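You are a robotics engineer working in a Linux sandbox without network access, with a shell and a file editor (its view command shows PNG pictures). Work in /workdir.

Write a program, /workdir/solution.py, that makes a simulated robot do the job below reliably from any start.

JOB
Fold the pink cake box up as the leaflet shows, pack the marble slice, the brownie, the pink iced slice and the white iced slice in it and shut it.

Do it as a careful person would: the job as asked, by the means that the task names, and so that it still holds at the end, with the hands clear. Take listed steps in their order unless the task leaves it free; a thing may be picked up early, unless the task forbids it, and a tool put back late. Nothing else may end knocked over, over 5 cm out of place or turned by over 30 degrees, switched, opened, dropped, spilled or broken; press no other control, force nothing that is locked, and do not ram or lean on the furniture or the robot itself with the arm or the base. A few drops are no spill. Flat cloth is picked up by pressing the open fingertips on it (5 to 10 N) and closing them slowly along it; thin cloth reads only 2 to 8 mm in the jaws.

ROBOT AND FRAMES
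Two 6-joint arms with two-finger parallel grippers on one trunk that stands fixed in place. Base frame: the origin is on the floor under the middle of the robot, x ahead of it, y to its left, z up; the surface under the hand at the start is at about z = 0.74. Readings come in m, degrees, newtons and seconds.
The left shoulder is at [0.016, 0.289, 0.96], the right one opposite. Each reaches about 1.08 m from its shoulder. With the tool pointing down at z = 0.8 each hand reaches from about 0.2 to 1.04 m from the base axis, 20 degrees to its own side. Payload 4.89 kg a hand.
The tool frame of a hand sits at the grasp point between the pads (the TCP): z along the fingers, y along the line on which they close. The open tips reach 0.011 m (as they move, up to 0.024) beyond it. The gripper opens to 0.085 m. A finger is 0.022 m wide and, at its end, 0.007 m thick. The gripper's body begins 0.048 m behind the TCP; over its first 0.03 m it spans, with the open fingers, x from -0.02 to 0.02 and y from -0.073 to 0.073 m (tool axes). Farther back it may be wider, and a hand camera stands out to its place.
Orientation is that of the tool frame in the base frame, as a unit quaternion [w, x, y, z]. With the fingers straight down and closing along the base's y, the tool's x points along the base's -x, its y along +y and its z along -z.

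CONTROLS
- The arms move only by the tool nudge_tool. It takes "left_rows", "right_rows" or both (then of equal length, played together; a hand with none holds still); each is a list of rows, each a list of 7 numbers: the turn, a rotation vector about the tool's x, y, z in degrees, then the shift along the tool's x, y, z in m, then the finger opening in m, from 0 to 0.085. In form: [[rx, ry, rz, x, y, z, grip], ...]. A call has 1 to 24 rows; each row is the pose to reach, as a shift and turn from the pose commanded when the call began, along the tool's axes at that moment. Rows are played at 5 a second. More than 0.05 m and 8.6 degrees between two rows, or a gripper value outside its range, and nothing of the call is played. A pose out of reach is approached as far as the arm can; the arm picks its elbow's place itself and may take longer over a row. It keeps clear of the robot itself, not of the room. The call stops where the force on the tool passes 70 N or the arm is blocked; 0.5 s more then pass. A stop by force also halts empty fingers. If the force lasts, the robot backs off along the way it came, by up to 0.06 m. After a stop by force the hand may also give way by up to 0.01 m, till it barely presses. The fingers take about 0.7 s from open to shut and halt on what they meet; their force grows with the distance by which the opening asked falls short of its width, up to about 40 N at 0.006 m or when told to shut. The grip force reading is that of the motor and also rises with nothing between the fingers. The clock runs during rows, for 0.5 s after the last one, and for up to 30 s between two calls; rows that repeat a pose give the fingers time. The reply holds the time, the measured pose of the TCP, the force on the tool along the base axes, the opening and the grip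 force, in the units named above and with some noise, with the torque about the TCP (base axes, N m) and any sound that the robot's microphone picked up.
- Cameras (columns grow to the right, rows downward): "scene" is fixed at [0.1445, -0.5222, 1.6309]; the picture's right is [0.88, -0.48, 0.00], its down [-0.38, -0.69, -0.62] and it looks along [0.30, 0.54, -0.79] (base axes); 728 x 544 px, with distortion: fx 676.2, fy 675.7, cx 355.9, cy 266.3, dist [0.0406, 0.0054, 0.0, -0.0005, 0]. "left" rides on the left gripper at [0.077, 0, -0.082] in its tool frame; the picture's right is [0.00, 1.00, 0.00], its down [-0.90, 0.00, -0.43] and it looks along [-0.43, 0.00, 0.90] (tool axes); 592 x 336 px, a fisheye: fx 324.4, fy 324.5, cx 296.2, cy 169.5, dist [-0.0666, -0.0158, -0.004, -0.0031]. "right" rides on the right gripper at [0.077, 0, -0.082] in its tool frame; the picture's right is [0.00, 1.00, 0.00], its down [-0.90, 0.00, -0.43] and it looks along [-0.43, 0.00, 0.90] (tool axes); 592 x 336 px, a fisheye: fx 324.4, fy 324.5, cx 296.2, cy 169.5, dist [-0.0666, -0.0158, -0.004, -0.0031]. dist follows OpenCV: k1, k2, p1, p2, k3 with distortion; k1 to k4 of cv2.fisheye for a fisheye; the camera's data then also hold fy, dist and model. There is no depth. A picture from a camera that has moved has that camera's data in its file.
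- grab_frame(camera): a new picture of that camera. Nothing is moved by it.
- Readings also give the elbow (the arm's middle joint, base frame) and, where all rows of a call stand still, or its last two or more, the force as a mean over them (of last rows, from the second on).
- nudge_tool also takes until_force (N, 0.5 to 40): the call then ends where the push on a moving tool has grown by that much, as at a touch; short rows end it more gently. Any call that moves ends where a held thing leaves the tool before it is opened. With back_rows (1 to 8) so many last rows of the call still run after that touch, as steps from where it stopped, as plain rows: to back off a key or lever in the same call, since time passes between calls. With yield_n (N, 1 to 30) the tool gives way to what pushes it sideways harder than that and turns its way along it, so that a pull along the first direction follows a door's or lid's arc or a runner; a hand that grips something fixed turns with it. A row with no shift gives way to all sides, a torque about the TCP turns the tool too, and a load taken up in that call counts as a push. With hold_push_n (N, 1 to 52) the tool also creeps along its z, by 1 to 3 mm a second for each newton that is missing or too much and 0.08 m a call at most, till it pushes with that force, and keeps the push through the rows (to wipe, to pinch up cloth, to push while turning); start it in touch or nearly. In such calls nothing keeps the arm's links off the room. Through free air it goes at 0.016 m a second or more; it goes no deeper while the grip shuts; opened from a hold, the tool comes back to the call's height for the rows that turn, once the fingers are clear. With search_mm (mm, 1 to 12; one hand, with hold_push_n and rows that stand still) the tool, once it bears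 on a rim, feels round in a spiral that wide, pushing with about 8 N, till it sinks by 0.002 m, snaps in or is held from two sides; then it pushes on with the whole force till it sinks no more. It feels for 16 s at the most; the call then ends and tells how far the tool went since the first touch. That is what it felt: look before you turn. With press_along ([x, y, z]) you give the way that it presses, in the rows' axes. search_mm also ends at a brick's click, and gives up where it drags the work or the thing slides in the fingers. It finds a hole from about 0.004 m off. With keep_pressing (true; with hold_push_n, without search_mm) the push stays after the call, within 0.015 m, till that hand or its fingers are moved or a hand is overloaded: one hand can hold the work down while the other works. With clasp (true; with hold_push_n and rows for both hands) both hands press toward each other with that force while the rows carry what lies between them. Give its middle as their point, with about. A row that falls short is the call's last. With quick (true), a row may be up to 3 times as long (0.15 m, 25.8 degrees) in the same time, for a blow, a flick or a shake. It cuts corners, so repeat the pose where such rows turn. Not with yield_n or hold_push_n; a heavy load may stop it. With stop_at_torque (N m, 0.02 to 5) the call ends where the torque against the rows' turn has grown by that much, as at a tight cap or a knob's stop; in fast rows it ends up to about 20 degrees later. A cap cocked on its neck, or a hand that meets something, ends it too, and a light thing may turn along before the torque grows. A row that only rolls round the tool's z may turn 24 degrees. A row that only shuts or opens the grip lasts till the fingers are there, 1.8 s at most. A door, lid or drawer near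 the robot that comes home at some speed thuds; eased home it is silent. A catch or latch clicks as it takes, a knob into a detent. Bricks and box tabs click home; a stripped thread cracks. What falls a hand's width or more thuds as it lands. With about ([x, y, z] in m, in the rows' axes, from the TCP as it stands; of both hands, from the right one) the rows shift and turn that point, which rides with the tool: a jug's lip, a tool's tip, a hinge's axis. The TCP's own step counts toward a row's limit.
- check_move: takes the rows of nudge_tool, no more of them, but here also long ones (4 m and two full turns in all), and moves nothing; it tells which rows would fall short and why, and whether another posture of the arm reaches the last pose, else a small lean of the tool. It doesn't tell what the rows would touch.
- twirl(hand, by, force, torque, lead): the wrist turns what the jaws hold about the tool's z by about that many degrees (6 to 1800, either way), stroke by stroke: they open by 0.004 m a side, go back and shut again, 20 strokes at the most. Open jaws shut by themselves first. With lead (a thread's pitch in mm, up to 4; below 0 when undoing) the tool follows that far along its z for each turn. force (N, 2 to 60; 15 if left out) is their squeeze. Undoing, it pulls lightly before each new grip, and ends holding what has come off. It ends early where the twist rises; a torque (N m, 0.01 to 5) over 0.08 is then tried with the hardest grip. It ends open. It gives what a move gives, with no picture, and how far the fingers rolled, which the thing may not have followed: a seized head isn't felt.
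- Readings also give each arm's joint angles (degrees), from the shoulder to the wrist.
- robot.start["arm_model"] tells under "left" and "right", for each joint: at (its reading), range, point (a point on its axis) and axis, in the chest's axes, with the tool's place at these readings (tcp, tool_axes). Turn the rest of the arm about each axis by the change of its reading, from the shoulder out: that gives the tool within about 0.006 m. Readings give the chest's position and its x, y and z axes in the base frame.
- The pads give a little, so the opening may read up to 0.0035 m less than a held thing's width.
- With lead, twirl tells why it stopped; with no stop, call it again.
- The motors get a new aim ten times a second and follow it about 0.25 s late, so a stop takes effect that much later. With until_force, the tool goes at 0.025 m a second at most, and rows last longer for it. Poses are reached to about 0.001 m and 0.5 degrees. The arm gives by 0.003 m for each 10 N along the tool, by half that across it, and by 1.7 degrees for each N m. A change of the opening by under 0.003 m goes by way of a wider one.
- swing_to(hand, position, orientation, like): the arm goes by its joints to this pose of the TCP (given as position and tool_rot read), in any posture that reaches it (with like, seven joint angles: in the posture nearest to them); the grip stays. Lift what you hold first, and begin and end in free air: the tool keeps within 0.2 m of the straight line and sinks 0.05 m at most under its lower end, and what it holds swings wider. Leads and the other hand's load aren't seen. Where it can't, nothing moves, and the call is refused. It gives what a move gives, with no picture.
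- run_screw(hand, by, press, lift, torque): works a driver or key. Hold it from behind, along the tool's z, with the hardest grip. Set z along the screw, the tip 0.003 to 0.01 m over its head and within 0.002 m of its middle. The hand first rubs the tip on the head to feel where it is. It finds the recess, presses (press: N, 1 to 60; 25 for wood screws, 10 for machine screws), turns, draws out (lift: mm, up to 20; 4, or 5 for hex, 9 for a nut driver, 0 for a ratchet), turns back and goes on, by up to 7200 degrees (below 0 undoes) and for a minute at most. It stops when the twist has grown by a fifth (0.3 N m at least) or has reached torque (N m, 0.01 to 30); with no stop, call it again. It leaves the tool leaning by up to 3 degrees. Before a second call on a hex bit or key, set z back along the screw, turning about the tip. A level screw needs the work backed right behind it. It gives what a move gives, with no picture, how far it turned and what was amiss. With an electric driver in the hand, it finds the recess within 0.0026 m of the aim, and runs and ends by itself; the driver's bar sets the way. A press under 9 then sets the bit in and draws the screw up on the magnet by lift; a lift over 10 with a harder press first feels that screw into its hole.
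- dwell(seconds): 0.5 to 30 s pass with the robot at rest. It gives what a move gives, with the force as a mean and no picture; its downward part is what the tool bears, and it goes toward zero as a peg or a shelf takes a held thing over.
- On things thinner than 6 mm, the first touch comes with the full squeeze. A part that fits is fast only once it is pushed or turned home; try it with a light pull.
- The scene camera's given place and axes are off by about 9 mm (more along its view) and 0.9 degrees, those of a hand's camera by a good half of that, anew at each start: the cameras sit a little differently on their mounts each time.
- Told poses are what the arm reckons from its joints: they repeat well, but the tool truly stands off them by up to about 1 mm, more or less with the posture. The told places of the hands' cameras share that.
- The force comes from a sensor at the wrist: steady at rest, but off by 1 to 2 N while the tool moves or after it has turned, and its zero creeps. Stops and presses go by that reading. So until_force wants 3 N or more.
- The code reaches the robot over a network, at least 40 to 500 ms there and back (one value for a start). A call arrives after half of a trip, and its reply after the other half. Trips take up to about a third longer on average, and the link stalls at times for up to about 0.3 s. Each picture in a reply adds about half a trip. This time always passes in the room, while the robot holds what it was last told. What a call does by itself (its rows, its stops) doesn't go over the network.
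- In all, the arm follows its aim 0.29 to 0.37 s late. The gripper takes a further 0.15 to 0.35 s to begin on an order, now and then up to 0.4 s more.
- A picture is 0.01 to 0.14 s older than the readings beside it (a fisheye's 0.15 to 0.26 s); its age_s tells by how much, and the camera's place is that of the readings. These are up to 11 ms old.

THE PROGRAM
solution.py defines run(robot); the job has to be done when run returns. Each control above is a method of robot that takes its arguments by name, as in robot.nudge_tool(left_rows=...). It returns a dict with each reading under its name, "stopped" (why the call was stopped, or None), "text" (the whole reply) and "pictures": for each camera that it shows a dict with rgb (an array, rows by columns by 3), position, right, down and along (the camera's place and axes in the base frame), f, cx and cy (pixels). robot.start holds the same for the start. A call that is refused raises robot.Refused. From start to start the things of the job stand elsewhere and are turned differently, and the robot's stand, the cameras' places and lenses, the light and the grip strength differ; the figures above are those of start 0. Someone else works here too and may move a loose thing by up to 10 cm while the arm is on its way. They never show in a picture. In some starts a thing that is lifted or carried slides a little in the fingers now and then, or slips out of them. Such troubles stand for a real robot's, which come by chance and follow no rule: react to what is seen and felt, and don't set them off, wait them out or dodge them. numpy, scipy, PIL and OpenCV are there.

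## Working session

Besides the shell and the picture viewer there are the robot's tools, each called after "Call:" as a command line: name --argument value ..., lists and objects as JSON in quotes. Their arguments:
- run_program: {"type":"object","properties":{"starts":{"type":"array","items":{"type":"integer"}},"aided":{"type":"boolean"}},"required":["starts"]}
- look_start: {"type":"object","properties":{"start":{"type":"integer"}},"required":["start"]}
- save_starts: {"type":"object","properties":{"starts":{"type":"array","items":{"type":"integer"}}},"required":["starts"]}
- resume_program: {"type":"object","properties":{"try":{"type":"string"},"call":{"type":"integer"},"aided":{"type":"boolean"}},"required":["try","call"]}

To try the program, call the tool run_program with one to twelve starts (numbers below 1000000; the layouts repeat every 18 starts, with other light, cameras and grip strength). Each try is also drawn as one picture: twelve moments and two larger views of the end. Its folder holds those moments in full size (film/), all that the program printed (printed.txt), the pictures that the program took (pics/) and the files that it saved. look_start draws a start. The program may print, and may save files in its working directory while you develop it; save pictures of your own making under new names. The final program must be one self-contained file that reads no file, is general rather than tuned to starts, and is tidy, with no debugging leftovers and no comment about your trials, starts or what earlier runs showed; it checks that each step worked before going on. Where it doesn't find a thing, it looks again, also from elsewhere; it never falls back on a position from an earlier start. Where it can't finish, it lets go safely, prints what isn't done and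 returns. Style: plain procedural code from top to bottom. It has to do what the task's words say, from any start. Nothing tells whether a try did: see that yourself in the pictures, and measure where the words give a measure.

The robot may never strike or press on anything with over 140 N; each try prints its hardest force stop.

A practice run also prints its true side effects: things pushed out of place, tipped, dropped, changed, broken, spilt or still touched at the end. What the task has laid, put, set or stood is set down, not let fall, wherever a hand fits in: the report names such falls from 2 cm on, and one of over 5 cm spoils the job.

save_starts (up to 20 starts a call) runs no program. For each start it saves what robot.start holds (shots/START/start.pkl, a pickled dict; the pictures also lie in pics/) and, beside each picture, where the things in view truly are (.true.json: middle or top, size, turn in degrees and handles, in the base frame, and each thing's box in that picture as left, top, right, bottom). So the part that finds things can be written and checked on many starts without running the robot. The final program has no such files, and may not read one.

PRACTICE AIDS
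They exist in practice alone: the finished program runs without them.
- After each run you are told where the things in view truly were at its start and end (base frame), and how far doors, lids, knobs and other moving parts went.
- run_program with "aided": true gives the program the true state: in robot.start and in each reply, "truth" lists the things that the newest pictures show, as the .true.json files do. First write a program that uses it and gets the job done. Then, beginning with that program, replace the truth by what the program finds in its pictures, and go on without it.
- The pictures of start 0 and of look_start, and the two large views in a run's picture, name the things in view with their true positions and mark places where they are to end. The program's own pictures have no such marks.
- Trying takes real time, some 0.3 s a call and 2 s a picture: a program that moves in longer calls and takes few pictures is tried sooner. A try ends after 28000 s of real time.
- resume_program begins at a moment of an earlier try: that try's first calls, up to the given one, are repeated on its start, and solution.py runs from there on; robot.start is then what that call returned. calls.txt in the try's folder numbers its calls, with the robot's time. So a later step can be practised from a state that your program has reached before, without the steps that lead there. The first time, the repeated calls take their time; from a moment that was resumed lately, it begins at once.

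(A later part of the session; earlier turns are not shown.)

Call:
run_program --starts '[136,137,138,139,140,141,142,143,147,148,149,153]'

```text
start 136: the program ran to its end; ended at 581 s after 312 calls; force stops 0; side effects: none; picture: runs/099_start136/film.png
truly, at the start (base frame, m): pink cake box middle [0.462, 0.215, 0.741], turned -75.0 degrees; marble slice middle [0.491, -0.175, 0.755], turned 20.0 degrees; pink cake box inside top [0.463, 0.216, 0.742], turned -75.0 degrees; brownie middle [0.57, -0.147, 0.755], turned 20.0 degrees; pink iced slice middle [0.537, -0.053, 0.755], turned 20.0 degrees; white iced slice middle [0.458, -0.081, 0.755], turned 20.0 degrees; pink cake box back wall middle [0.55, 0.24, 0.741], turned to -0.0 degrees (shut 90.0, open 0.0); pink cake box lid middle [0.634, 0.263, 0.741], turned to -0.0 degrees (shut 90.0, open 0.0); pink cake box left back ear middle [0.517, 0.357, 0.741], turned to 0.0 degrees (shut 90.0, open 0.0); pink cake box left lid wing middle [0.607, 0.372, 0.741], turned to 0.0 degrees (shut 90.0, open 0.0); pink cake box right back ear middle [0.581, 0.122, 0.741], turned to 0.0 degrees (shut 90.0, open 0.0); pink cake box left side middle [0.43, 0.333, 0.741], turned to 0.0 degrees (shut 90.0, open 0.0); pink cake box right lid wing middle [0.667, 0.156, 0.741], turned to 0.0 degrees (shut 90.0, open 0.0); pink cake box lid flap middle [0.714, 0.285, 0.741], turned to -0.0 degrees (shut 90.0, open 0.0); pink cake box right side middle [0.495, 0.098, 0.741], turned to -0.0 degrees (shut 90.0, open 0.0); pink cake box front wall middle [0.375, 0.191, 0.741], turned to -0.0 degrees (shut 90.0, open 0.0)
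truly, at the end (base frame, m): pink cake box right lid wing middle [0.422, 0.121, 0.774], turned to 92.6 degrees (shut 90.0, open 0.0); pink cake box left lid wing middle [0.423, 0.304, 0.774], turned to 94.2 degrees (shut 90.0, open 0.0); pink cake box lid middle [0.426, 0.213, 0.793], turned to 91.9 degrees (shut 90.0, open 0.0); pink cake box right side middle [0.42, 0.117, 0.767], turned to 89.4 degrees (shut 90.0, open 0.0); pink cake box left side middle [0.421, 0.309, 0.767], turned to 89.4 degrees (shut 90.0, open 0.0); pink cake box wall top middle [0.358, 0.213, 0.793], turned to 85.1 degrees (shut 90.0, open 0.0); pink cake box back wall middle [0.486, 0.213, 0.767], turned to 87.7 degrees (shut 90.0, open 0.0); pink cake box lid flap middle [0.364, 0.213, 0.772], turned to 87.9 degrees (shut 90.0, open 0.0); pink cake box inner wall middle [0.36, 0.213, 0.768], turned to 94.1 degrees (shut 90.0, open 0.0); pink cake box front wall middle [0.355, 0.213, 0.767], turned to 89.5 degrees (shut 90.0, open 0.0); cake finger tray middle [0.514, -0.114, 0.745], turned 20.0 degrees
truly, parts that move: pink cake box back wall turns from 90 (shut) to 0 (open) degrees: -0 at the start, -2.4 to 87.7 on the way, 87.7 at the end; pink cake box lid turns from 90 (shut) to 0 (open) degrees: -0 at the start, -0.9 to 92.6 on the way, 91.9 at the end; pink cake box left back ear turns from 90 (shut) to 0 (open) degrees: 0 at the start, -9.7 to 156.8 on the way, 89.5 at the end; pink cake box left lid wing turns from 90 (shut) to 0 (open) degrees: 0 at the start, 0 to 161.5 on the way, 94.2 at the end; pink cake box right back ear turns from 90 (shut) to 0 (open) degrees: 0 at the start, -10.2 to 158.1 on the way, 89.5 at the end; pink cake box left side turns from 90 (shut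) to 0 (open) degrees: 0 at the start, 0 to 142.5 on the way, 89.4 at the end; pink cake box right lid wing turns from 90 (shut) to 0 (open) degrees: 0 at the start, 0 to 159.6 on the way, 92.6 at the end; pink cake box lid flap turns from 90 (shut) to 0 (open) degrees: -0 at the start, -0.1 to 127.9 on the way, 87.9 at the end

start 137: the program ran to its end; ended at 603 s after 303 calls; force stops 0; side effects: none; picture: runs/099_start137/film.png
truly, at the start (base frame, m): pink cake box middle [0.389, 0.154, 0.741], turned -95.0 degrees; marble slice middle [0.345, -0.174, 0.755], turned -33.0 degrees; pink cake box inside top [0.391, 0.154, 0.742], turned -95.0 degrees; brownie middle [0.416, -0.219, 0.755], turned -33.0 degrees; pink iced slice middle [0.469, -0.135, 0.755], turned -33.0 degrees; white iced slice middle [0.399, -0.089, 0.755], turned -33.0 degrees; pink cake box lid flap middle [0.649, 0.129, 0.741], turned to -0.0 degrees (shut 90.0, open 0.0); pink cake box lid middle [0.566, 0.137, 0.741], turned to 0.0 degrees (shut 90.0, open 0.0); pink cake box left lid wing middle [0.58, 0.248, 0.741], turned to 0.0 degrees (shut 90.0, open 0.0); pink cake box back wall middle [0.48, 0.145, 0.741], turned to -0.0 degrees (shut 90.0, open 0.0); pink cake box right lid wing middle [0.559, 0.025, 0.741], turned to 0.0 degrees (shut 90.0, open 0.0); box leaflet middle [0.868, 0.215, 0.873], turned -91.0 degrees; pink cake box left back ear middle [0.491, 0.266, 0.741], turned to 0.0 degrees (shut 90.0, open 0.0); cake finger tray middle [0.407, -0.154, 0.745], turned -33.0 degrees; pink cake box right back ear middle [0.467, 0.024, 0.741], turned to 0.0 degrees (shut 90.0, open 0.0); pink cake box left side middle [0.401, 0.275, 0.741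], turned to -0.0 degrees (shut 90.0, open 0.0)
truly, at the end (base frame, m): pink cake box middle [0.433, 0.177, 0.741], turned -91.0 degrees; pink cake box right lid wing middle [0.432, 0.086, 0.774], turned to 94.3 degrees (shut 90.0, open 0.0); pink cake box lid middle [0.438, 0.177, 0.793], turned to 92.1 degrees (shut 90.0, open 0.0); pink cake box left lid wing middle [0.437, 0.269, 0.774], turned to 92.3 degrees (shut 90.0, open 0.0); pink cake box right side middle [0.43, 0.081, 0.767], turned to 89.4 degrees (shut 90.0, open 0.0); pink cake box left side middle [0.435, 0.273, 0.767], turned to 89.4 degrees (shut 90.0, open 0.0); pink cake box back wall middle [0.498, 0.175, 0.767], turned to 87.7 degrees (shut 90.0, open 0.0); pink cake box wall top middle [0.37, 0.179, 0.793], turned to 85.6 degrees (shut 90.0, open 0.0); pink cake box lid flap middle [0.376, 0.178, 0.771], turned to 87.7 degrees (shut 90.0, open 0.0); pink cake box inner wall middle [0.373, 0.179, 0.768], turned to 93.6 degrees (shut 90.0, open 0.0); pink cake box front wall middle [0.368, 0.179, 0.767], turned to 89.5 degrees (shut 90.0, open 0.0); cake finger tray middle [0.407, -0.154, 0.745], turned -33.0 degrees; box leaflet middle [0.868, 0.215, 0.873], turned -91.0 degrees
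truly, parts that move: pink cake box lid flap turns from 90 (shut) to 0 (open) degrees: -0 at the start, -0.1 to 126.5 on the way, 87.7 at the end; pink cake box lid turns from 90 (shut) to 0 (open) degrees: 0 at the start, -1.2 to 92.6 on the way, 92.1 at the end; pink cake box left lid wing turns from 90 (shut) to 0 (open) degrees: 0 at the start, -0.1 to 158 on the way, 92.3 at the end; pink cake box back wall turns from 90 (shut) to 0 (open) degrees: -0 at the start, -2.4 to 87.7 on the way, 87.7 at the end; pink cake box right lid wing turns from 90 (shut) to 0 (open) degrees: 0 at the start, 0 to 161.3 on the way, 94.3 at the end; pink cake box left back ear turns from 90 (shut) to 0 (open) degrees: 0 at the start, -8.6 to 155.7 on the way, 89.5 at the end; pink cake box right back ear turns from 90 (shut) to 0 (open) degrees: 0 at the start, -7.7 to 156.8 on the way, 89.5 at the end; pink cake box left side turns from 90 (shut) to 0 (open) degrees: -0 at the start, -0 to 141.9 on the way, 89.4 at the end

start 138: the program ran to its end; ended at 714 s after 355 calls; force stops 0; side effects: none; picture: runs/099_start138/film.png
truly, at the start (base frame, m): pink cake box middle [0.431, 0.224, 0.741], turned -107.0 degrees; marble slice middle [0.477, -0.259, 0.755], turned 88.0 degrees; pink cake box inside top [0.432, 0.223, 0.742], turned -107.0 degrees; brownie middle [0.479, -0.175, 0.755], turned 88.0 degrees; pink iced slice middle [0.379, -0.172, 0.755], turned 88.0 degrees; white iced slice middle [0.377, -0.256, 0.755], turned 88.0 degrees; pink cake box back wall middle [0.518, 0.198, 0.741], turned to -0.0 degrees (shut 90.0, open 0.0); pink cake box lid middle [0.601, 0.173, 0.741], turned to 0.0 degrees (shut 90.0, open 0.0);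 pink cake box right lid wing middle [0.573, 0.064, 0.741], turned to 0.0 degrees (shut 90.0, open 0.0); pink cake box right back ear middle [0.482, 0.081, 0.741], turned to 0.0 degrees (shut 90.0, open 0.0); pink cake box lid flap middle [0.681, 0.149, 0.741], turned to -0.0 degrees (shut 90.0, open 0.0); pink cake box right side middle [0.396, 0.106, 0.741], turned to -0.0 degrees (shut 90.0, open 0.0); pink cake box left lid wing middle [0.636, 0.279, 0.741], turned to 0.0 degrees (shut 90.0, open 0.0); pink cake box left back ear middle [0.552, 0.315, 0.741], turned to 0.0 degrees (shut 90.0, open 0.0); pink cake box left side middle [0.466, 0.341, 0.741], turned to -0.0 degrees (shut 90.0, open 0.0); pink cake box front wall middle [0.344, 0.249, 0.741], turned to -0.0 degrees (shut 90.0, open 0.0)
truly, at the end (base frame, m): pink cake box right lid wing middle [0.416, 0.05, 0.774], turned to 93.9 degrees (shut 90.0, open 0.0); pink cake box left lid wing middle [0.419, 0.232, 0.774], turned to 93.7 degrees (shut 90.0, open 0.0); pink cake box lid middle [0.421, 0.141, 0.793], turned to 92.1 degrees (shut 90.0, open 0.0); pink cake box right side middle [0.414, 0.045, 0.767], turned to 89.4 degrees (shut 90.0, open 0.0); pink cake box left side middle [0.417, 0.237, 0.767], turned to 89.4 degrees (shut 90.0, open 0.0); pink cake box back wall middle [0.481, 0.14, 0.767], turned to 87.7 degrees (shut 90.0, open 0.0); pink cake box wall top middle [0.353, 0.142, 0.793], turned to 84.3 degrees (shut 90.0, open 0.0); pink cake box lid flap middle [0.359, 0.142, 0.771], turned to 87.8 degrees (shut 90.0, open 0.0); pink cake box inner wall middle [0.356, 0.142, 0.768], turned to 94.8 degrees (shut 90.0, open 0.0); pink cake box front wall middle [0.351, 0.142, 0.767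], turned to 89.5 degrees (shut 90.0, open 0.0); cake finger tray middle [0.428, -0.215, 0.745], turned 88.0 degrees
truly, parts that move: pink cake box back wall turns from 90 (shut) to 0 (open) degrees: -0 at the start, -2.4 to 87.7 on the way, 87.7 at the end; pink cake box lid turns from 90 (shut) to 0 (open) degrees: 0 at the start, -0.9 to 92.4 on the way, 92.1 at the end; pink cake box right lid wing turns from 90 (shut) to 0 (open) degrees: 0 at the start, 0 to 160.7 on the way, 93.9 at the end; pink cake box right back ear turns from 90 (shut) to 0 (open) degrees: 0 at the start, -10.1 to 157.6 on the way, 89.5 at the end; pink cake box lid flap turns from 90 (shut) to 0 (open) degrees: -0 at the start, -0.2 to 123.4 on the way, 87.8 at the end; pink cake box right side turns from 90 (shut) to 0 (open) degrees: -0 at the start, -0 to 142.6 on the way, 89.4 at the end; pink cake box left lid wing turns from 90 (shut) to 0 (open) degrees: 0 at the start, 0 to 160.4 on the way, 93.7 at the end; pink cake box left back ear turns from 90 (shut) to 0 (open) degrees: 0 at the start, -9.9 to 157.3 on the way, 89.5 at the end

start 139: the program ran to its end; ended at 604 s after 322 calls; force stops 0; side effects: none; picture: runs/099_start139/film.png
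truly, at the start (base frame, m): pink cake box middle [0.45, 0.185, 0.741], turned -93.0 degrees; marble slice middle [0.475, -0.18, 0.755], turned -12.0 degrees; pink cake box inside top [0.451, 0.185, 0.742], turned -93.0 degrees; brownie middle [0.558, -0.197, 0.755], turned -12.0 degrees; pink iced slice middle [0.578, -0.1, 0.755], turned -12.0 degrees; white iced slice middle [0.496, -0.082, 0.755], turned -12.0 degrees; cake finger tray middle [0.527, -0.14, 0.745], turned -12.0 degrees; pink cake box back wall middle [0.541, 0.18, 0.741], turned to -0.0 degrees (shut 90.0, open 0.0); pink cake box lid middle [0.628, 0.176, 0.741], turned to -0.0 degrees (shut 90.0, open 0.0); pink cake box right back ear middle [0.533, 0.059, 0.741], turned to 0.0 degrees (shut 90.0, open 0.0); pink cake box right lid wing middle [0.625, 0.064, 0.741], turned to 0.0 degrees (shut 90.0, open 0.0); pink cake box left back ear middle [0.547, 0.302, 0.741], turned to 0.0 degrees (shut 90.0, open 0.0); pink cake box left lid wing middle [0.637, 0.288, 0.741], turned to 0.0 degrees (shut 90.0, open 0.0); pink cake box lid flap middle [0.71, 0.171, 0.741], turned to -0.0 degrees (shut 90.0, open 0.0); pink cake box right side middle [0.444, 0.063, 0.741], turned to -0.0 degrees (shut 90.0, open 0.0); pink cake box left side middle [0.457, 0.307, 0.741], turned to -0.0 degrees (shut 90.0, open 0.0)
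truly, at the end (base frame, m): pink cake box right lid wing middle [0.421, 0.073, 0.774], turned to 95.0 degrees (shut 90.0, open 0.0); pink cake box lid middle [0.425, 0.164, 0.793], turned to 92.1 degrees (shut 90.0, open 0.0); pink cake box left lid wing middle [0.423, 0.255, 0.774], turned to 93.9 degrees (shut 90.0, open 0.0); pink cake box right side middle [0.419, 0.068, 0.767], turned to 89.4 degrees (shut 90.0, open 0.0); pink cake box left side middle [0.421, 0.26, 0.767], turned to 89.4 degrees (shut 90.0, open 0.0); pink cake box back wall middle [0.485, 0.163, 0.767], turned to 87.7 degrees (shut 90.0, open 0.0); pink cake box wall top middle [0.357, 0.164, 0.793], turned to 84.5 degrees (shut 90.0, open 0.0); pink cake box left front ear middle [0.358, 0.231, 0.767], turned to 89.6 degrees (shut 90.0, open 0.0); pink cake box lid flap middle [0.364, 0.164, 0.771], turned to 87.7 degrees (shut 90.0, open 0.0); pink cake box inner wall middle [0.36, 0.164, 0.768], turned to 94.7 degrees (shut 90.0, open 0.0); pink cake box front wall middle [0.355, 0.165, 0.767], turned to 89.5 degrees (shut 90.0, open 0.0); cake finger tray middle [0.527, -0.14, 0.745], turned -12.0 degrees
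truly, parts that move: pink cake box back wall turns from 90 (shut) to 0 (open) degrees: -0 at the start, -2.3 to 87.7 on the way, 87.7 at the end; pink cake box lid turns from 90 (shut) to 0 (open) degrees: -0 at the start, -0.8 to 92.4 on the way, 92.1 at the end; pink cake box right back ear turns from 90 (shut) to 0 (open) degrees: 0 at the start, -7.6 to 156.8 on the way, 89.5 at the end; pink cake box right lid wing turns from 90 (shut) to 0 (open) degrees: 0 at the start, 0 to 163.1 on the way, 95 at the end; pink cake box left back ear turns from 90 (shut) to 0 (open) degrees: 0 at the start, -8.7 to 155.7 on the way, 89.5 at the end; pink cake box left lid wing turns from 90 (shut) to 0 (open) degrees: 0 at the start, 0 to 161.1 on the way, 93.9 at the end; pink cake box lid flap turns from 90 (shut) to 0 (open) degrees: -0 at the start, -0.1 to 125.4 on the way, 87.7 at the end; pink cake box right side turns from 90 (shut) to 0 (open) degrees: -0 at the start, -0 to 141.4 on the way, 89.4 at the end

start 140: the program ran to its end; ended at 636 s after 313 calls; force stops 0; side effects: none; picture: runs/099_start140/film.png
truly, at the start (base frame, m): pink cake box middle [0.436, 0.069, 0.741], turned -73.0 degrees; marble slice middle [0.497, -0.209, 0.755], turned 166.0 degrees; pink cake box inside top [0.438, 0.07, 0.742], turned -73.0 degrees; brownie middle [0.416, -0.189, 0.755], turned 166.0 degrees; pink iced slice middle [0.391, -0.286, 0.755], turned 166.0 degrees; white iced slice middle [0.473, -0.306, 0.755], turned 166.0 degrees; pink cake box back wall middle [0.523, 0.095, 0.741], turned to -0.0 degrees (shut 90.0, open 0.0); pink cake box lid middle [0.607, 0.12, 0.741], turned to 0.0 degrees (shut 90.0, open 0.0); pink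 cake box right back ear middle [0.557, -0.022, 0.741], turned to 0.0 degrees (shut 90.0, open 0.0); pink cake box right lid wing middle [0.642, 0.013, 0.741], turned to 0.0 degrees (shut 90.0, open 0.0); pink cake box right side middle [0.471, -0.048, 0.741], turned to -0.0 degrees (shut 90.0, open 0.0); pink cake box lid flap middle [0.686, 0.144, 0.741], turned to -0.0 degrees (shut 90.0, open 0.0); pink cake box left back ear middle [0.488, 0.212, 0.741], turned to 0.0 degrees (shut 90.0, open 0.0); pink cake box left lid wing middle [0.578, 0.228, 0.741], turned to 0.0 degrees (shut 90.0, open 0.0); pink cake box left side middle [0.402, 0.186, 0.741], turned to -0.0 degrees (shut 90.0, open 0.0); pink cake box front wall middle [0.349, 0.044, 0.741], turned to -0.0 degrees (shut 90.0, open 0.0)
truly, at the end (base frame, m): pink cake box right lid wing middle [0.42, 0.049, 0.773], turned to 92.9 degrees (shut 90.0, open 0.0); pink cake box left lid wing middle [0.42, 0.232, 0.773], turned to 93.9 degrees (shut 90.0, open 0.0); pink cake box lid middle [0.423, 0.14, 0.793], turned to 92.3 degrees (shut 90.0, open 0.0); pink cake box right side middle [0.418, 0.044, 0.767], turned to 89.4 degrees (shut 90.0, open 0.0); pink cake box left side middle [0.418, 0.237, 0.767], turned to 89.4 degrees (shut 90.0, open 0.0); pink cake box back wall middle [0.483, 0.14, 0.767], turned to 87.7 degrees (shut 90.0, open 0.0); pink cake box wall top middle [0.355, 0.141, 0.793], turned to 85.3 degrees (shut 90.0, open 0.0); pink cake box lid flap middle [0.361, 0.141, 0.771], turned to 87.5 degrees (shut 90.0, open 0.0); pink cake box inner wall middle [0.358, 0.141, 0.768], turned to 93.9 degrees (shut 90.0, open 0.0); pink cake box front wall middle [0.353, 0.141, 0.767],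 turned to 89.5 degrees (shut 90.0, open 0.0); cake finger tray middle [0.444, -0.247, 0.745], turned 166.0 degrees
truly, parts that move: pink cake box back wall turns from 90 (shut) to 0 (open) degrees: -0 at the start, -2.4 to 87.7 on the way, 87.7 at the end; pink cake box lid turns from 90 (shut) to 0 (open) degrees: 0 at the start, -0.9 to 92.5 on the way, 92.3 at the end; pink cake box right back ear turns from 90 (shut) to 0 (open) degrees: 0 at the start, -7.9 to 157.9 on the way, 89.5 at the end; pink cake box right lid wing turns from 90 (shut) to 0 (open) degrees: 0 at the start, 0 to 159.4 on the way, 92.9 at the end; pink cake box right side turns from 90 (shut) to 0 (open) degrees: -0 at the start, -0 to 141.6 on the way, 89.4 at the end; pink cake box lid flap turns from 90 (shut) to 0 (open) degrees: -0 at the start, -0.1 to 125.1 on the way, 87.5 at the end; pink cake box left back ear turns from 90 (shut) to 0 (open) degrees: 0 at the start, -8.9 to 156.6 on the way, 89.5 at the end; pink cake box left lid wing turns from 90 (shut) to 0 (open) degrees: 0 at the start, 0 to 160.9 on the way, 93.9 at the end

start 141: the program ran to its end; ended at 567 s after 315 calls; force stops 0; side effects: none; picture: runs/099_start141/film.png
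truly, at the start (base frame, m): pink cake box middle [0.398, 0.171, 0.741], turned -89.0 degrees; marble slice middle [0.46, -0.084, 0.755], turned 171.0 degrees; pink cake box inside top [0.399, 0.171, 0.742], turned -89.0 degrees; brownie middle [0.377, -0.071, 0.755], turned 171.0 degrees; pink iced slice middle [0.361, -0.17, 0.755], turned 171.0 degrees; white iced slice middle [0.444, -0.183, 0.755], turned 171.0 degrees; pink cake box left lid wing middle [0.578, 0.285, 0.741], turned to 0.0 degrees (shut 90.0, open 0.0); cake finger tray middle [0.411, -0.127, 0.745], turned 171.0 degrees; pink cake box lid flap middle [0.659, 0.174, 0.741], turned to -0.0 degrees (shut 90.0, open 0.0); pink cake box lid middle [0.576, 0.173, 0.741], turned to -0.0 degrees (shut 90.0, open 0.0); box leaflet middle [0.916, 0.164, 0.873], turned -89.0 degrees; pink cake box left back ear middle [0.487, 0.294, 0.741], turned to 0.0 degrees (shut 90.0, open 0.0); pink cake box back wall middle [0.489, 0.172, 0.741], turned to -0.0 degrees (shut 90.0, open 0.0); pink cake box right lid wing middle [0.581, 0.061, 0.741], turned to 0.0 degrees (shut 90.0, open 0.0); pink cake box right back ear middle [0.49, 0.05, 0.741], turned to 0.0 degrees (shut 90.0, open 0.0); pink cake box left side middle [0.397, 0.293, 0.741], turned to -0.0 degrees (shut 90.0, open 0.0)
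truly, at the end (base frame, m): pink cake box right lid wing middle [0.422, 0.074, 0.773], turned to 92.5 degrees (shut 90.0, open 0.0); pink cake box left lid wing middle [0.425, 0.257, 0.773], turned to 92.8 degrees (shut 90.0, open 0.0); pink cake box lid middle [0.427, 0.165, 0.793], turned to 92.5 degrees (shut 90.0, open 0.0); pink cake box right side middle [0.42, 0.069, 0.767], turned to 89.5 degrees (shut 90.0, open 0.0); pink cake box left side middle [0.423, 0.262, 0.767], turned to 89.5 degrees (shut 90.0, open 0.0); pink cake box back wall middle [0.487, 0.164, 0.767], turned to 87.7 degrees (shut 90.0, open 0.0); pink cake box wall top middle [0.359, 0.167, 0.793], turned to 84.3 degrees (shut 90.0, open 0.0); pink cake box lid flap middle [0.365, 0.166, 0.77], turned to 87.3 degrees (shut 90.0, open 0.0); pink cake box inner wall middle [0.362, 0.166, 0.768], turned to 94.8 degrees (shut 90.0, open 0.0); pink cake box front wall middle [0.356, 0.167, 0.767], turned to 89.5 degrees (shut 90.0, open 0.0); cake finger tray middle [0.411, -0.127, 0.745], turned 171.0 degrees
truly, parts that move: pink cake box left lid wing turns from 90 (shut) to 0 (open) degrees: 0 at the start, 0 to 160 on the way, 92.8 at the end; pink cake box lid flap turns from 90 (shut) to 0 (open) degrees: -0 at the start, -0.1 to 126.8 on the way, 87.3 at the end; pink cake box lid turns from 90 (shut) to 0 (open) degrees: -0 at the start, -0.9 to 92.9 on the way, 92.5 at the end; pink cake box left back ear turns from 90 (shut) to 0 (open) degrees: 0 at the start, -10.6 to 157.1 on the way, 89.5 at the end; pink cake box back wall turns from 90 (shut) to 0 (open) degrees: -0 at the start, -2.4 to 87.7 on the way, 87.7 at the end; pink cake box right lid wing turns from 90 (shut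) to 0 (open) degrees: 0 at the start, 0 to 159.6 on the way, 92.5 at the end; pink cake box right back ear turns from 90 (shut) to 0 (open) degrees: 0 at the start, -8.6 to 156.8 on the way, 89.5 at the end; pink cake box left side turns from 90 (shut) to 0 (open) degrees: -0 at the start, -0 to 142.9 on the way, 89.5 at the end

start 142: the program ran to its end; ended at 700 s after 315 calls; force stops 0; side effects: none; picture: runs/099_start142/film.png
truly, at the start (base frame, m): pink cake box middle [0.357, 0.141, 0.741], turned -58.0 degrees; marble slice middle [0.343, -0.175, 0.755], turned -115.0 degrees; pink cake box inside top [0.358, 0.142, 0.742], turned -58.0 degrees; brownie middle [0.307, -0.251, 0.755], turned -115.0 degrees; pink iced slice middle [0.397, -0.294, 0.755], turned -115.0 degrees; white iced slice middle [0.433, -0.218, 0.755], turned -115.0 degrees; pink cake box right lid wing middle [0.57, 0.141, 0.741], turned to 0.0 degrees (shut 90.0, open 0.0); pink cake box right back ear middle [0.497, 0.085, 0.741], turned to 0.0 degrees (shut 90.0, open 0.0); pink cake box lid middle [0.508, 0.234, 0.741], turned to -0.0 degrees (shut 90.0, open 0.0); pink cake box back wall middle [0.434, 0.189, 0.741], turned to -0.0 degrees (shut 90.0, open 0.0); pink cake box lid flap middle [0.579, 0.278, 0.741], turned to -0.0 degrees (shut 90.0, open 0.0); pink cake box right side middle [0.42, 0.037, 0.741], turned to -0.0 degrees (shut 90.0, open 0.0); pink cake box left lid wing middle [0.452, 0.332, 0.741], turned to 0.0 degrees (shut 90.0, open 0.0); cake finger tray middle [0.37, -0.234, 0.745], turned -115.0 degrees; pink cake box left back ear middle [0.369, 0.292, 0.741], turned to 0.0 degrees (shut 90.0, open 0.0); box leaflet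 middle [0.851, 0.223, 0.873], turned -92.0 degrees
truly, at the end (base frame, m): pink cake box right lid wing middle [0.426, 0.049, 0.773], turned to 93.6 degrees (shut 90.0, open 0.0); pink cake box left lid wing middle [0.422, 0.232, 0.773], turned to 93.1 degrees (shut 90.0, open 0.0); pink cake box lid middle [0.428, 0.141, 0.793], turned to 92.2 degrees (shut 90.0, open 0.0); pink cake box right side middle [0.424, 0.044, 0.767], turned to 89.4 degrees (shut 90.0, open 0.0); pink cake box left side middle [0.42, 0.237, 0.767], turned to 89.4 degrees (shut 90.0, open 0.0); pink cake box back wall middle [0.488, 0.142, 0.767], turned to 87.7 degrees (shut 90.0, open 0.0); pink cake box wall top middle [0.359, 0.139, 0.793], turned to 85.9 degrees (shut 90.0, open 0.0); pink cake box lid flap middle [0.366, 0.139, 0.771], turned to 87.6 degrees (shut 90.0, open 0.0); pink cake box inner wall middle [0.362, 0.139, 0.768], turned to 93.3 degrees (shut 90.0, open 0.0); pink cake box front wall middle [0.357, 0.139, 0.767], turned to 89.5 degrees (shut 90.0, open 0.0); cake finger tray middle [0.37, -0.234, 0.745], turned -115.0 degrees; box leaflet middle [0.851, 0.223, 0.873], turned -92.0 degrees
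truly, parts that move: pink cake box right lid wing turns from 90 (shut) to 0 (open) degrees: 0 at the start, 0 to 159.9 on the way, 93.6 at the end; pink cake box right back ear turns from 90 (shut) to 0 (open) degrees: 0 at the start, -8.3 to 157.5 on the way, 89.5 at the end; pink cake box lid turns from 90 (shut) to 0 (open) degrees: -0 at the start, -0.9 to 92.7 on the way, 92.2 at the end; pink cake box back wall turns from 90 (shut) to 0 (open) degrees: -0 at the start, -2.4 to 87.7 on the way, 87.7 at the end; pink cake box lid flap turns from 90 (shut) to 0 (open) degrees: -0 at the start, -0.1 to 125 on the way, 87.6 at the end; pink cake box right side turns from 90 (shut) to 0 (open) degrees: -0 at the start, -0 to 141.7 on the way, 89.4 at the end; pink cake box left lid wing turns from 90 (shut) to 0 (open) degrees: 0 at the start, 0 to 159.9 on the way, 93.1 at the end; pink cake box left back ear turns from 90 (shut) to 0 (open) degrees: 0 at the start, -8.8 to 155.5 on the way, 89.5 at the end

start 143: the program ran to its end; ended at 687 s after 328 calls; force stops 0; side effects: none; picture: runs/099_start143/film.png
truly, at the start (base frame, m): pink cake box middle [0.43, 0.182, 0.741], turned -115.0 degrees; marble slice middle [0.379, -0.184, 0.755], turned -33.0 degrees; pink cake box inside top [0.431, 0.181, 0.742], turned -115.0 degrees; brownie middle [0.449, -0.23, 0.755], turned -33.0 degrees; pink iced slice middle [0.504, -0.147, 0.755], turned -33.0 degrees; white iced slice middle [0.433, -0.101, 0.755], turned -33.0 degrees; pink cake box back wall middle [0.512, 0.143, 0.741], turned to -0.0 degrees (shut 90.0, open 0.0); pink cake box left back ear middle [0.563, 0.254, 0.741], turned to 0.0 degrees (shut 90.0,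 open 0.0); pink cake box left side middle [0.481, 0.292, 0.741], turned to -0.0 degrees (shut 90.0, open 0.0); cake finger tray middle [0.441, -0.165, 0.745], turned -33.0 degrees; pink cake box left lid wing middle [0.641, 0.206, 0.741], turned to 0.0 degrees (shut 90.0, open 0.0); pink cake box lid middle [0.591, 0.106, 0.741], turned to 0.0 degrees (shut 90.0, open 0.0); pink cake box front wall middle [0.347, 0.22, 0.741], turned to -0.0 degrees (shut 90.0, open 0.0); pink cake box left front ear middle [0.398, 0.331, 0.741], turned to -0.0 degrees (shut 90.0, open 0.0); pink cake box right back ear middle [0.459, 0.033, 0.741], turned to 0.0 degrees (shut 90.0, open 0.0); pink cake box lid flap middle [0.666, 0.071, 0.741], turned to -0.0 degrees (shut 90.0, open 0.0)
truly, at the end (base frame, m): pink cake box right lid wing middle [0.42, 0.07, 0.773], turned to 95.1 degrees (shut 90.0, open 0.0); pink cake box lid middle [0.423, 0.161, 0.793], turned to 92.3 degrees (shut 90.0, open 0.0); pink cake box left lid wing middle [0.419, 0.253, 0.773], turned to 93.0 degrees (shut 90.0, open 0.0); pink cake box right side middle [0.418, 0.065, 0.767], turned to 89.4 degrees (shut 90.0, open 0.0); pink cake box left side middle [0.417, 0.257, 0.767], turned to 89.4 degrees (shut 90.0, open 0.0); pink cake box wall top middle [0.355, 0.161, 0.793], turned to 84.4 degrees (shut 90.0, open 0.0); pink cake box back wall middle [0.483, 0.161, 0.767], turned to 87.7 degrees (shut 90.0, open 0.0); pink cake box lid flap middle [0.361, 0.161, 0.771], turned to 87.5 degrees (shut 90.0, open 0.0); pink cake box inner wall middle [0.358, 0.161, 0.768], turned to 94.8 degrees (shut 90.0, open 0.0); pink cake box front wall middle [0.353, 0.161, 0.767], turned to 89.5 degrees (shut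 90.0, open 0.0); cake finger tray middle [0.441, -0.165, 0.745], turned -33.0 degrees
truly, parts that move: pink cake box back wall turns from 90 (shut) to 0 (open) degrees: -0 at the start, -2.4 to 87.7 on the way, 87.7 at the end; pink cake box left back ear turns from 90 (shut) to 0 (open) degrees: 0 at the start, -9.3 to 156.3 on the way, 89.5 at the end; pink cake box left side turns from 90 (shut) to 0 (open) degrees: -0 at the start, -0 to 142.2 on the way, 89.4 at the end; pink cake box left lid wing turns from 90 (shut) to 0 (open) degrees: 0 at the start, -0.1 to 159.1 on the way, 93 at the end; pink cake box lid turns from 90 (shut) to 0 (open) degrees: 0 at the start, -0.9 to 92.7 on the way, 92.3 at the end; pink cake box front wall turns from 90 (shut) to 0 (open) degrees: -0 at the start, -0.1 to 90.5 on the way, 89.5 at the end; pink cake box left front ear turns from 90 (shut) to 0 (open) degrees: -0 at the start, -9.3 to 147.3 on the way, 90 at the end; pink cake box right back ear turns from 90 (shut) to 0 (open) degrees: 0 at the start, -7.8 to 158.1 on the way, 89.5 at the end

start 147: the program ran to its end; ended at 644 s after 320 calls; force stops 0; side effects: none; picture: runs/099_start147/film.png
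truly, at the start (base frame, m): pink cake box middle [0.478, 0.266, 0.741], turned -61.0 degrees; marble slice middle [0.571, -0.137, 0.755], turned 162.0 degrees; pink cake box inside top [0.479, 0.266, 0.742], turned -61.0 degrees; brownie middle [0.492, -0.111, 0.755], turned 162.0 degrees; pink iced slice middle [0.461, -0.206, 0.755], turned 162.0 degrees; white iced slice middle [0.54, -0.232, 0.755], turned 162.0 degrees; pink cake box right side middle [0.536, 0.159, 0.741], turned to -0.0 degrees (shut 90.0, open 0.0); pink cake box right back ear middle [0.615, 0.202, 0.741], turned to 0.0 degrees (shut 90.0, open 0.0); pink cake box right front ear middle [0.456, 0.115, 0.741], turned to -0.0 degrees (shut 90.0, open 0.0); pink cake box back wall middle [0.557, 0.309, 0.741], turned to -0.0 degrees (shut 90.0, open 0.0); pink cake box front wall middle [0.398, 0.222, 0.741], turned to -0.0 degrees (shut 90.0, open 0.0); pink cake box wall top middle [0.373, 0.208, 0.741], turned to -0.0 degrees (shut 90.0, open 0.0); cake finger tray middle [0.516, -0.171, 0.745], turned 162.0 degrees; pink cake box right lid wing middle [0.69, 0.254, 0.741], turned to 0.0 degrees (shut 90.0, open 0.0); pink cake box inner wall middle [0.349, 0.195, 0.741], turned to -0.0 degrees (shut 90.0, open 0.0); pink cake box lid middle [0.634, 0.351, 0.741], turned to 0.0 degrees (shut 90.0, open 0.0)
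truly, at the end (base frame, m): pink cake box right lid wing middle [0.422, 0.058, 0.774], turned to 94.2 degrees (shut 90.0, open 0.0); pink cake box left lid wing middle [0.422, 0.241, 0.774], turned to 92.4 degrees (shut 90.0, open 0.0); pink cake box lid middle [0.426, 0.149, 0.793], turned to 92.1 degrees (shut 90.0, open 0.0); pink cake box right side middle [0.42, 0.053, 0.767], turned to 89.4 degrees (shut 90.0, open 0.0); pink cake box left side middle [0.42, 0.246, 0.767], turned to 89.4 degrees (shut 90.0, open 0.0); pink cake box back wall middle [0.486, 0.149, 0.767], turned to 87.7 degrees (shut 90.0, open 0.0); pink cake box wall top middle [0.358, 0.149, 0.793], turned to 85.3 degrees (shut 90.0, open 0.0); pink cake box lid flap middle [0.364, 0.149, 0.771], turned to 87.7 degrees (shut 90.0, open 0.0); pink cake box inner wall middle [0.36, 0.149, 0.768], turned to 93.8 degrees (shut 90.0, open 0.0); pink cake box front wall middle [0.355, 0.149, 0.767], turned to 89.5 degrees (shut 90.0, open 0.0); cake finger tray middle [0.516, -0.171, 0.745], turned 162.0 degrees
truly, parts that move: pink cake box right side turns from 90 (shut) to 0 (open) degrees: -0 at the start, -0 to 141.9 on the way, 89.4 at the end; pink cake box right back ear turns from 90 (shut) to 0 (open) degrees: 0 at the start, -8.6 to 156.7 on the way, 89.5 at the end; pink cake box right front ear turns from 90 (shut) to 0 (open) degrees: -0 at the start, -8.6 to 149.1 on the way, 89.6 at the end; pink cake box back wall turns from 90 (shut) to 0 (open) degrees: -0 at the start, -2.4 to 87.7 on the way, 87.7 at the end; pink cake box front wall turns from 90 (shut) to 0 (open) degrees: -0 at the start, -0.1 to 90.5 on the way, 89.5 at the end; pink cake box wall top turns from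 90 (shut) to 0 (open) degrees: -0 at the start, -0 to 89.4 on the way, 85.3 at the end; pink cake box right lid wing turns from 90 (shut) to 0 (open) degrees: 0 at the start, 0 to 161.1 on the way, 94.2 at the end; pink cake box inner wall turns from 90 (shut) to 0 (open) degrees: -0 at the start, -0 to 125.6 on the way, 93.8 at the end

start 148: the program ran to its end; ended at 579 s after 321 calls; force stops 0; side effects: none; picture: runs/099_start148/film.png
truly, at the start (base frame, m): pink cake box middle [0.373, 0.196, 0.741], turned -64.0 degrees; marble slice middle [0.384, -0.076, 0.755], turned -91.0 degrees; pink cake box inside top [0.374, 0.196, 0.742], turned -64.0 degrees; brownie middle [0.383, -0.16, 0.755], turned -91.0 degrees; pink iced slice middle [0.483, -0.162, 0.755], turned -91.0 degrees; white iced slice middle [0.484, -0.078, 0.755], turned -91.0 degrees; pink cake box right lid wing middle [0.585, 0.174, 0.741], turned to 0.0 degrees (shut 90.0, open 0.0); pink cake box lid middle [0.533, 0.273, 0.741], turned to 0.0 degrees (shut 90.0, open 0.0); pink cake box lid flap middle [0.607, 0.31, 0.741], turned to -0.0 degrees (shut 90.0, open 0.0); cake finger tray middle [0.433, -0.119, 0.745], turned -91.0 degrees; pink cake box back wall middle [0.454, 0.235, 0.741], turned to -0.0 degrees (shut 90.0, open 0.0); pink cake box right back ear middle [0.507, 0.125, 0.741], turned to 0.0 degrees (shut 90.0, open 0.0); box leaflet middle [0.851, 0.223, 0.873], turned -90.0 degrees; pink cake box left lid wing middle [0.487, 0.376, 0.741], turned to 0.0 degrees (shut 90.0, open 0.0); pink cake box left back ear middle [0.4, 0.344, 0.741], turned to 0.0 degrees (shut 90.0, open 0.0); pink cake box right side middle [0.426, 0.086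, 0.741], turned to -0.0 degrees (shut 90.0, open 0.0)
truly, at the end (base frame, m): pink cake box right lid wing middle [0.429, 0.083, 0.774], turned to 94.8 degrees (shut 90.0, open 0.0); pink cake box left lid wing middle [0.424, 0.266, 0.773], turned to 92.9 degrees (shut 90.0, open 0.0); pink cake box lid middle [0.43, 0.174, 0.793], turned to 92.2 degrees (shut 90.0, open 0.0); pink cake box right side middle [0.427, 0.078, 0.767], turned to 89.4 degrees (shut 90.0, open 0.0); pink cake box left side middle [0.422, 0.27, 0.767], turned to 89.4 degrees (shut 90.0, open 0.0); pink cake box back wall middle [0.49, 0.176, 0.767], turned to 87.7 degrees (shut 90.0, open 0.0); pink cake box wall top middle [0.362, 0.173, 0.793], turned to 85.7 degrees (shut 90.0, open 0.0); pink cake box lid flap middle [0.368, 0.173, 0.771], turned to 87.7 degrees (shut 90.0, open 0.0); pink cake box inner wall middle [0.365, 0.173, 0.768], turned to 93.4 degrees (shut 90.0, open 0.0); pink cake box front wall middle [0.36, 0.173, 0.767], turned to 89.5 degrees (shut 90.0, open 0.0); cake finger tray middle [0.433, -0.119, 0.745], turned -91.0 degrees; box leaflet middle [0.851, 0.223, 0.873], turned -90.0 degrees
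truly, parts that move: pink cake box right lid wing turns from 90 (shut) to 0 (open) degrees: 0 at the start, 0 to 162.5 on the way, 94.8 at the end; pink cake box lid turns from 90 (shut) to 0 (open) degrees: 0 at the start, -0.9 to 92.4 on the way, 92.2 at the end; pink cake box lid flap turns from 90 (shut) to 0 (open) degrees: -0 at the start, -0.2 to 125.2 on the way, 87.7 at the end; pink cake box back wall turns from 90 (shut) to 0 (open) degrees: -0 at the start, -2.4 to 87.7 on the way, 87.7 at the end; pink cake box right back ear turns from 90 (shut) to 0 (open) degrees: 0 at the start, -6.4 to 156.1 on the way, 89.5 at the end; pink cake box left lid wing turns from 90 (shut) to 0 (open) degrees: 0 at the start, -0.1 to 159.4 on the way, 92.9 at the end; pink cake box left back ear turns from 90 (shut) to 0 (open) degrees: 0 at the start, -7.2 to 155.9 on the way, 89.5 at the end; pink cake box right side turns from 90 (shut) to 0 (open) degrees: -0 at the start, -0 to 140.8 on the way, 89.4 at the end

start 149: the program ran to its end; ended at 552 s after 309 calls; force stops 0; side effects: none; picture: runs/099_start149/film.png
truly, at the start (base frame, m): pink cake box middle [0.349, 0.169, 0.741], turned -83.0 degrees; marble slice middle [0.363, -0.08, 0.755], turned -110.0 degrees; pink cake box inside top [0.351, 0.17, 0.742], turned -83.0 degrees; brownie middle [0.334, -0.159, 0.755], turned -110.0 degrees; pink iced slice middle [0.428, -0.194, 0.755], turned -110.0 degrees; white iced slice middle [0.457, -0.115, 0.755], turned -110.0 degrees; pink cake box lid middle [0.526, 0.191, 0.741], turned to -0.0 degrees (shut 90.0, open 0.0); pink cake box lid flap middle [0.608, 0.201, 0.741], turned to -0.0 degrees (shut 90.0, open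 0.0); pink cake box back wall middle [0.44, 0.18, 0.741], turned to -0.0 degrees (shut 90.0, open 0.0); pink cake box left lid wing middle [0.515, 0.303, 0.741], turned to 0.0 degrees (shut 90.0, open 0.0); pink cake box right lid wing middle [0.543, 0.08, 0.741], turned to 0.0 degrees (shut 90.0, open 0.0); pink cake box left back ear middle [0.424, 0.301, 0.741], turned to 0.0 degrees (shut 90.0, open 0.0); pink cake box right back ear middle [0.454, 0.06, 0.741], turned to 0.0 degrees (shut 90.0, open 0.0); pink cake box left side middle [0.335, 0.291, 0.741], turned to -0.0 degrees (shut 90.0, open 0.0); pink cake box right side middle [0.364, 0.048, 0.741], turned to -0.0 degrees (shut 90.0, open 0.0); box leaflet middle [0.86, 0.248, 0.873], turned -86.0 degrees
truly, at the end (base frame, m): pink cake box right lid wing middle [0.429, 0.089, 0.773], turned to 93.8 degrees (shut 90.0, open 0.0); pink cake box lid middle [0.434, 0.18, 0.793], turned to 92.5 degrees (shut 90.0, open 0.0); pink cake box left lid wing middle [0.432, 0.271, 0.773], turned to 93.6 degrees (shut 90.0, open 0.0); pink cake box right side middle [0.427, 0.084, 0.767], turned to 89.5 degrees (shut 90.0, open 0.0); pink cake box left side middle [0.429, 0.276, 0.767], turned to 89.4 degrees (shut 90.0, open 0.0); pink cake box back wall middle [0.494, 0.179, 0.767], turned to 87.7 degrees (shut 90.0, open 0.0); pink cake box wall top middle [0.366, 0.181, 0.793], turned to 85.6 degrees (shut 90.0, open 0.0); pink cake box lid flap middle [0.372, 0.181, 0.77], turned to 87.4 degrees (shut 90.0, open 0.0); pink cake box inner wall middle [0.369, 0.181, 0.768], turned to 93.6 degrees (shut 90.0, open 0.0); pink cake box front wall middle [0.363, 0.181, 0.767], turned to 89.5 degrees (shut 90.0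, open 0.0); cake finger tray middle [0.396, -0.137, 0.745], turned -110.0 degrees; box leaflet middle [0.86, 0.248, 0.873], turned -86.0 degrees
truly, parts that move: pink cake box lid turns from 90 (shut) to 0 (open) degrees: -0 at the start, -0.9 to 92.7 on the way, 92.5 at the end; pink cake box lid flap turns from 90 (shut) to 0 (open) degrees: -0 at the start, -0.1 to 124.7 on the way, 87.4 at the end; pink cake box back wall turns from 90 (shut) to 0 (open) degrees: -0 at the start, -2.4 to 87.7 on the way, 87.7 at the end; pink cake box left lid wing turns from 90 (shut) to 0 (open) degrees: 0 at the start, 0 to 160.6 on the way, 93.6 at the end; pink cake box right lid wing turns from 90 (shut) to 0 (open) degrees: 0 at the start, 0 to 160.9 on the way, 93.8 at the end; pink cake box left back ear turns from 90 (shut) to 0 (open) degrees: 0 at the start, -8.6 to 155.4 on the way, 89.5 at the end; pink cake box right back ear turns from 90 (shut) to 0 (open) degrees: 0 at the start, -8.8 to 158.6 on the way, 89.5 at the end; pink cake box left side turns from 90 (shut) to 0 (open) degrees: -0 at the start, -0 to 141.9 on the way, 89.4 at the end

start 153: the program ran to its end; ended at 681 s after 312 calls; force stops 0; side effects: none; picture: runs/099_start153/film.png
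truly, at the start (base frame, m): pink cake box middle [0.443, 0.207, 0.741], turned -77.0 degrees; marble slice middle [0.559, -0.074, 0.755], turned 154.0 degrees; pink cake box inside top [0.444, 0.207, 0.742], turned -77.0 degrees; brownie middle [0.483, -0.038, 0.755], turned 154.0 degrees; pink iced slice middle [0.439, -0.128, 0.755], turned 154.0 degrees; white iced slice middle [0.515, -0.164, 0.755], turned 154.0 degrees; pink cake box back wall middle [0.531, 0.228, 0.741], turned to -0.0 degrees (shut 90.0, open 0.0); pink cake box right back ear middle [0.558, 0.109, 0.741], turned to 0.0 degrees (shut 90.0, open 0.0); pink cake box lid middle [0.616, 0.248, 0.741], turned to -0.0 degrees (shut 90.0, open 0.0); pink cake box right side middle [0.471, 0.088, 0.741], turned to -0.0 degrees (shut 90.0, open 0.0); pink cake box right lid wing middle [0.645, 0.139, 0.741], turned to 0.0 degrees (shut 90.0, open 0.0); pink cake box left back ear middle [0.502, 0.346, 0.741], turned to 0.0 degrees (shut 90.0, open 0.0); pink cake box left side middle [0.415, 0.326, 0.741], turned to -0.0 degrees (shut 90.0, open 0.0); pink cake box front wall middle [0.355, 0.186, 0.741], turned to -0.0 degrees (shut 90.0, open 0.0); pink cake box left lid wing middle [0.593, 0.358, 0.741], turned to 0.0 degrees (shut 90.0, open 0.0); pink cake box lid flap middle [0.697, 0.267, 0.741], turned to -0.0 degrees (shut 90.0, open 0.0)
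truly, at the end (base frame, m): pink cake box middle [0.42, 0.227, 0.741], turned -91.0 degrees; pink cake box right lid wing middle [0.421, 0.136, 0.774], turned to 93.1 degrees (shut 90.0, open 0.0); pink cake box lid middle [0.425, 0.227, 0.793], turned to 92.1 degrees (shut 90.0, open 0.0); pink cake box left lid wing middle [0.423, 0.318, 0.774], turned to 94.5 degrees (shut 90.0, open 0.0); pink cake box right side middle [0.419, 0.131, 0.767], turned to 89.4 degrees (shut 90.0, open 0.0); pink cake box left side middle [0.421, 0.323, 0.767], turned to 89.4 degrees (shut 90.0, open 0.0); pink cake box back wall middle [0.485, 0.227, 0.767], turned to 87.7 degrees (shut 90.0, open 0.0); pink cake box wall top middle [0.357, 0.228, 0.793], turned to 85.1 degrees (shut 90.0, open 0.0); pink cake box left front ear middle [0.358, 0.295, 0.767], turned to 89.6 degrees (shut 90.0, open 0.0); pink cake box lid flap middle [0.363, 0.228, 0.771], turned to 87.7 degrees (shut 90.0, open 0.0); pink cake box inner wall middle [0.36, 0.228, 0.768], turned to 94.1 degrees (shut 90.0, open 0.0); pink cake box front wall middle [0.355, 0.228, 0.767], turned to 89.5 degrees (shut 90.0, open 0.0); cake finger tray middle [0.499, -0.101, 0.745], turned 154.0 degrees
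truly, parts that move: pink cake box back wall turns from 90 (shut) to 0 (open) degrees: -0 at the start, -2.4 to 87.7 on the way, 87.7 at the end; pink cake box right back ear turns from 90 (shut) to 0 (open) degrees: 0 at the start, -8.3 to 156.3 on the way, 89.5 at the end; pink cake box lid turns from 90 (shut) to 0 (open) degrees: -0 at the start, -0.9 to 92.5 on the way, 92.1 at the end; pink cake box right side turns from 90 (shut) to 0 (open) degrees: -0 at the start, -0 to 141.6 on the way, 89.4 at the end; pink cake box right lid wing turns from 90 (shut) to 0 (open) degrees: 0 at the start, 0 to 159.4 on the way, 93.1 at the end; pink cake box left back ear turns from 90 (shut) to 0 (open) degrees: 0 at the start, -7.8 to 154.9 on the way, 89.5 at the end; pink cake box left side turns from 90 (shut) to 0 (open) degrees: -0 at the start, -0 to 141.5 on the way, 89.4 at the end; pink cake box front wall turns from 90 (shut) to 0 (open) degrees: -0 at the start, -0.1 to 90.5 on the way, 89.5 at the end
```

```bash
cd /workdir/runs; for r in 099_*; do echo $r printed=$(wc -c < $r/printed.txt) $(cmp ../solution.py $r/solution.py && echo same); done
python3 - <<'E'
import glob,difflib
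ref=''.join(l.split()[3][0] for l in open('091_start76/calls.txt'))
for r in sorted(glob.glob('099_*'))+sorted(glob.glob('098_*')):
    s=''.join(l.split()[3][0] for l in open(r+'/calls.txt'))
    ops=[(t,j1+1,ref[i1:i2],s[j1:j2]) for t,i1,i2,j1,j2 in difflib.SequenceMatcher(None,ref,s,autojunk=False).get_opcodes() if t!='equal']
    print(r,' '.join('%d:-%s+%s'%(j,a,b) for t,j,a,b in ops))
E
cat /workdir/dev/endpics.py; cat /workdir/dev/rp.py; ls 099_start138/pics | tail -30
```

```text
099_start136 printed=0 same
099_start137 printed=0 same
099_start138 printed=0 same
099_start139 printed=0 same
099_start140 printed=0 same
099_start141 printed=0 same
099_start142 printed=0 same
099_start143 printed=0 same
099_start147 printed=0 same
099_start148 printed=0 same
099_start149 printed=0 same
099_start153 printed=0 same
099_start136 28:-ndggngnnn+ 143:-+nnndggng
099_start137 28:-ndggngnnn+ 114:-n+
099_start138 165:-+dggngnnnn 223:-+ndgnnnngnnngnnndgndgnnnnnnnnnnndg
099_start139 28:-ndggngnnn+ 156:-+dggngnnnn 256:-+dgn 274:-+ndgndg
099_start140 28:-ndggngnnn+ 143:-+nnnndggng
099_start141 28:-ndggngnnn+ 146:-+dggngnnn 236:-+dgn
099_start142 155:-n+ 213:-+ndg
099_start143 165:-+dggngnnnn 223:-+ndg 287:-+dgn
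099_start147 152:-+nndggng
099_start148 54:-+nnd 58:-+gngnngn 133:-nn+
099_start149 28:-ndggngnnn+ 146:-n+ 208:-+dgn 226:-+ndg
099_start153 28:-ndggngnnn+ 143:-+nnndggng
098_start124 34:-+nnnn 127:-nn+
098_start125 55:-+n 153:-+nndggng 264:-+dgndgn
098_start126 28:-ndggngnnn+ 143:-+nnndggng
098_start127 28:-ndggngnnn+ 114:-n+
098_start128 28:-ndggngnnn+ 143:-+nnndggng
098_start129 34:-+nnnn 156:-+nnndggng
098_start130 34:-+nnnnnnnndggngnnnn 140:-n+
098_start131 34:-+nnnn 159:-n+ 243:-+nnndgnnnn
098_start132 154:-nn+ 235:-+dgn
098_start133 28:-ndggngnnn+ 143:-+nnndggng
098_start134 28:-ndggngnnn+ 145:-nn+ 203:-+ndg
098_start135 34:-+nnnn 169:-+dggngnnnn 250:-+dgn 272:-+dgn 290:-+ndg
"""endpics.py RUN...: for each run, the left camera's last view of the open box, and both last views."""
import sys,glob,os,numpy as np,cv2
rows=[]
for run in sys.argv[1:]:
    F=sorted(glob.glob(f'/workdir/runs/{run}/pics/*.png'),key=lambda f:int(os.path.basename(f).split('_')[0]))
    N=[int(os.path.basename(f).split('_')[0]) for f in F]
    pairs=[i for i in range(1,len(F)) if N[i]==N[i-1]+1 and 'left' in F[i-1] and 'right' in F[i]]
    a,b=pairs[-2],pairs[-1]
    ims=[cv2.imread(F[a-1])[20:290,60:460],cv2.imread(F[b-1])[20:290,60:460],cv2.resize(cv2.imread(sorted(glob.glob(f'/workdir/runs/{run}/film/*.png'))[-1]),(432,270))]
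    cv2.putText(ims[0],run,(5,18),0,0.6,(0,255,255),2); rows.append(np.hstack(ims))
cv2.imwrite('/workdir/w/end.png',np.vstack(rows))
import sys,glob,os,cv2,numpy as np
rows=[]
for a in sys.argv[1:]:
    run,lo,hi=a.split(':'); lo,hi=int(lo),int(hi)
    G=[int(l.split()[0]) for l in open(f'/workdir/runs/{run}/calls.txt') if 'grab_frame' in l]
    F=sorted([f for f in glob.glob(f'/workdir/runs/{run}/pics/*.png') if '/000_' not in f],key=lambda f:int(os.path.basename(f).split('_')[0]))
    print(run,len(G),len(F))
    ims=[]
    for g,f in zip(G,F):
        if lo<=g<=hi and 'right' in f:
            im=cv2.resize(cv2.imread(f),(296,168)); cv2.putText(im,f'{run[9:]} c{g}',(3,14),0,0.5,(0,255,255),1); ims.append(im)
    ims=(ims+[np.zeros((168,296,3),np.uint8)]*5)[:5]; rows.append(np.hstack(ims))
cv2.imwrite('/workdir/w/m.png',np.vstack(rows))
336_right.json
336_right.png
340_right.json
340_right.png
345_left.json
345_left.png
349_left.json
349_left.png
356_right.json
356_right.png
360_right.json
360_right.png
365_left.json
365_left.png
369_left.json
369_left.png
376_right.json
376_right.png
379_left.json
379_left.png
380_right.json
380_right.png
382_left.json
382_left.png
385_left.json
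385_left.png
401_left.json
401_left.png
402_right.json
402_right.png
```

```bash
cd /workdir/dev; python3 - <<'E'
import glob,os,cv2,numpy as np
ims=[]
for r in sorted(glob.glob('/workdir/runs/099_*')):
    F=sorted([f for f in glob.glob(r+'/pics/*left.png')],key=lambda f:int(os.path.basename(f).split('_')[0]))
    pair=[cv2.resize(cv2.imread(f)[0:300,70:490],(322,230)) for f in (F[-4],F[-1])]
    cv2.putText(pair[0],r.split('_')[-1],(5,18),0,0.6,(0,255,255),2)
    ims.append(np.hstack(pair))
cv2.imwrite('/workdir/w/end.png',np.vstack([np.hstack(ims[i:i+3]) for i in range(0,12,3)]))
E
python3 rp.py 099_start138:205:232 099_start138:233:262 099_start138:263:290 098_start131:232:262
```

```text
099_start138 84 84
099_start138 84 84
099_start138 84 84
098_start131 76 76
```

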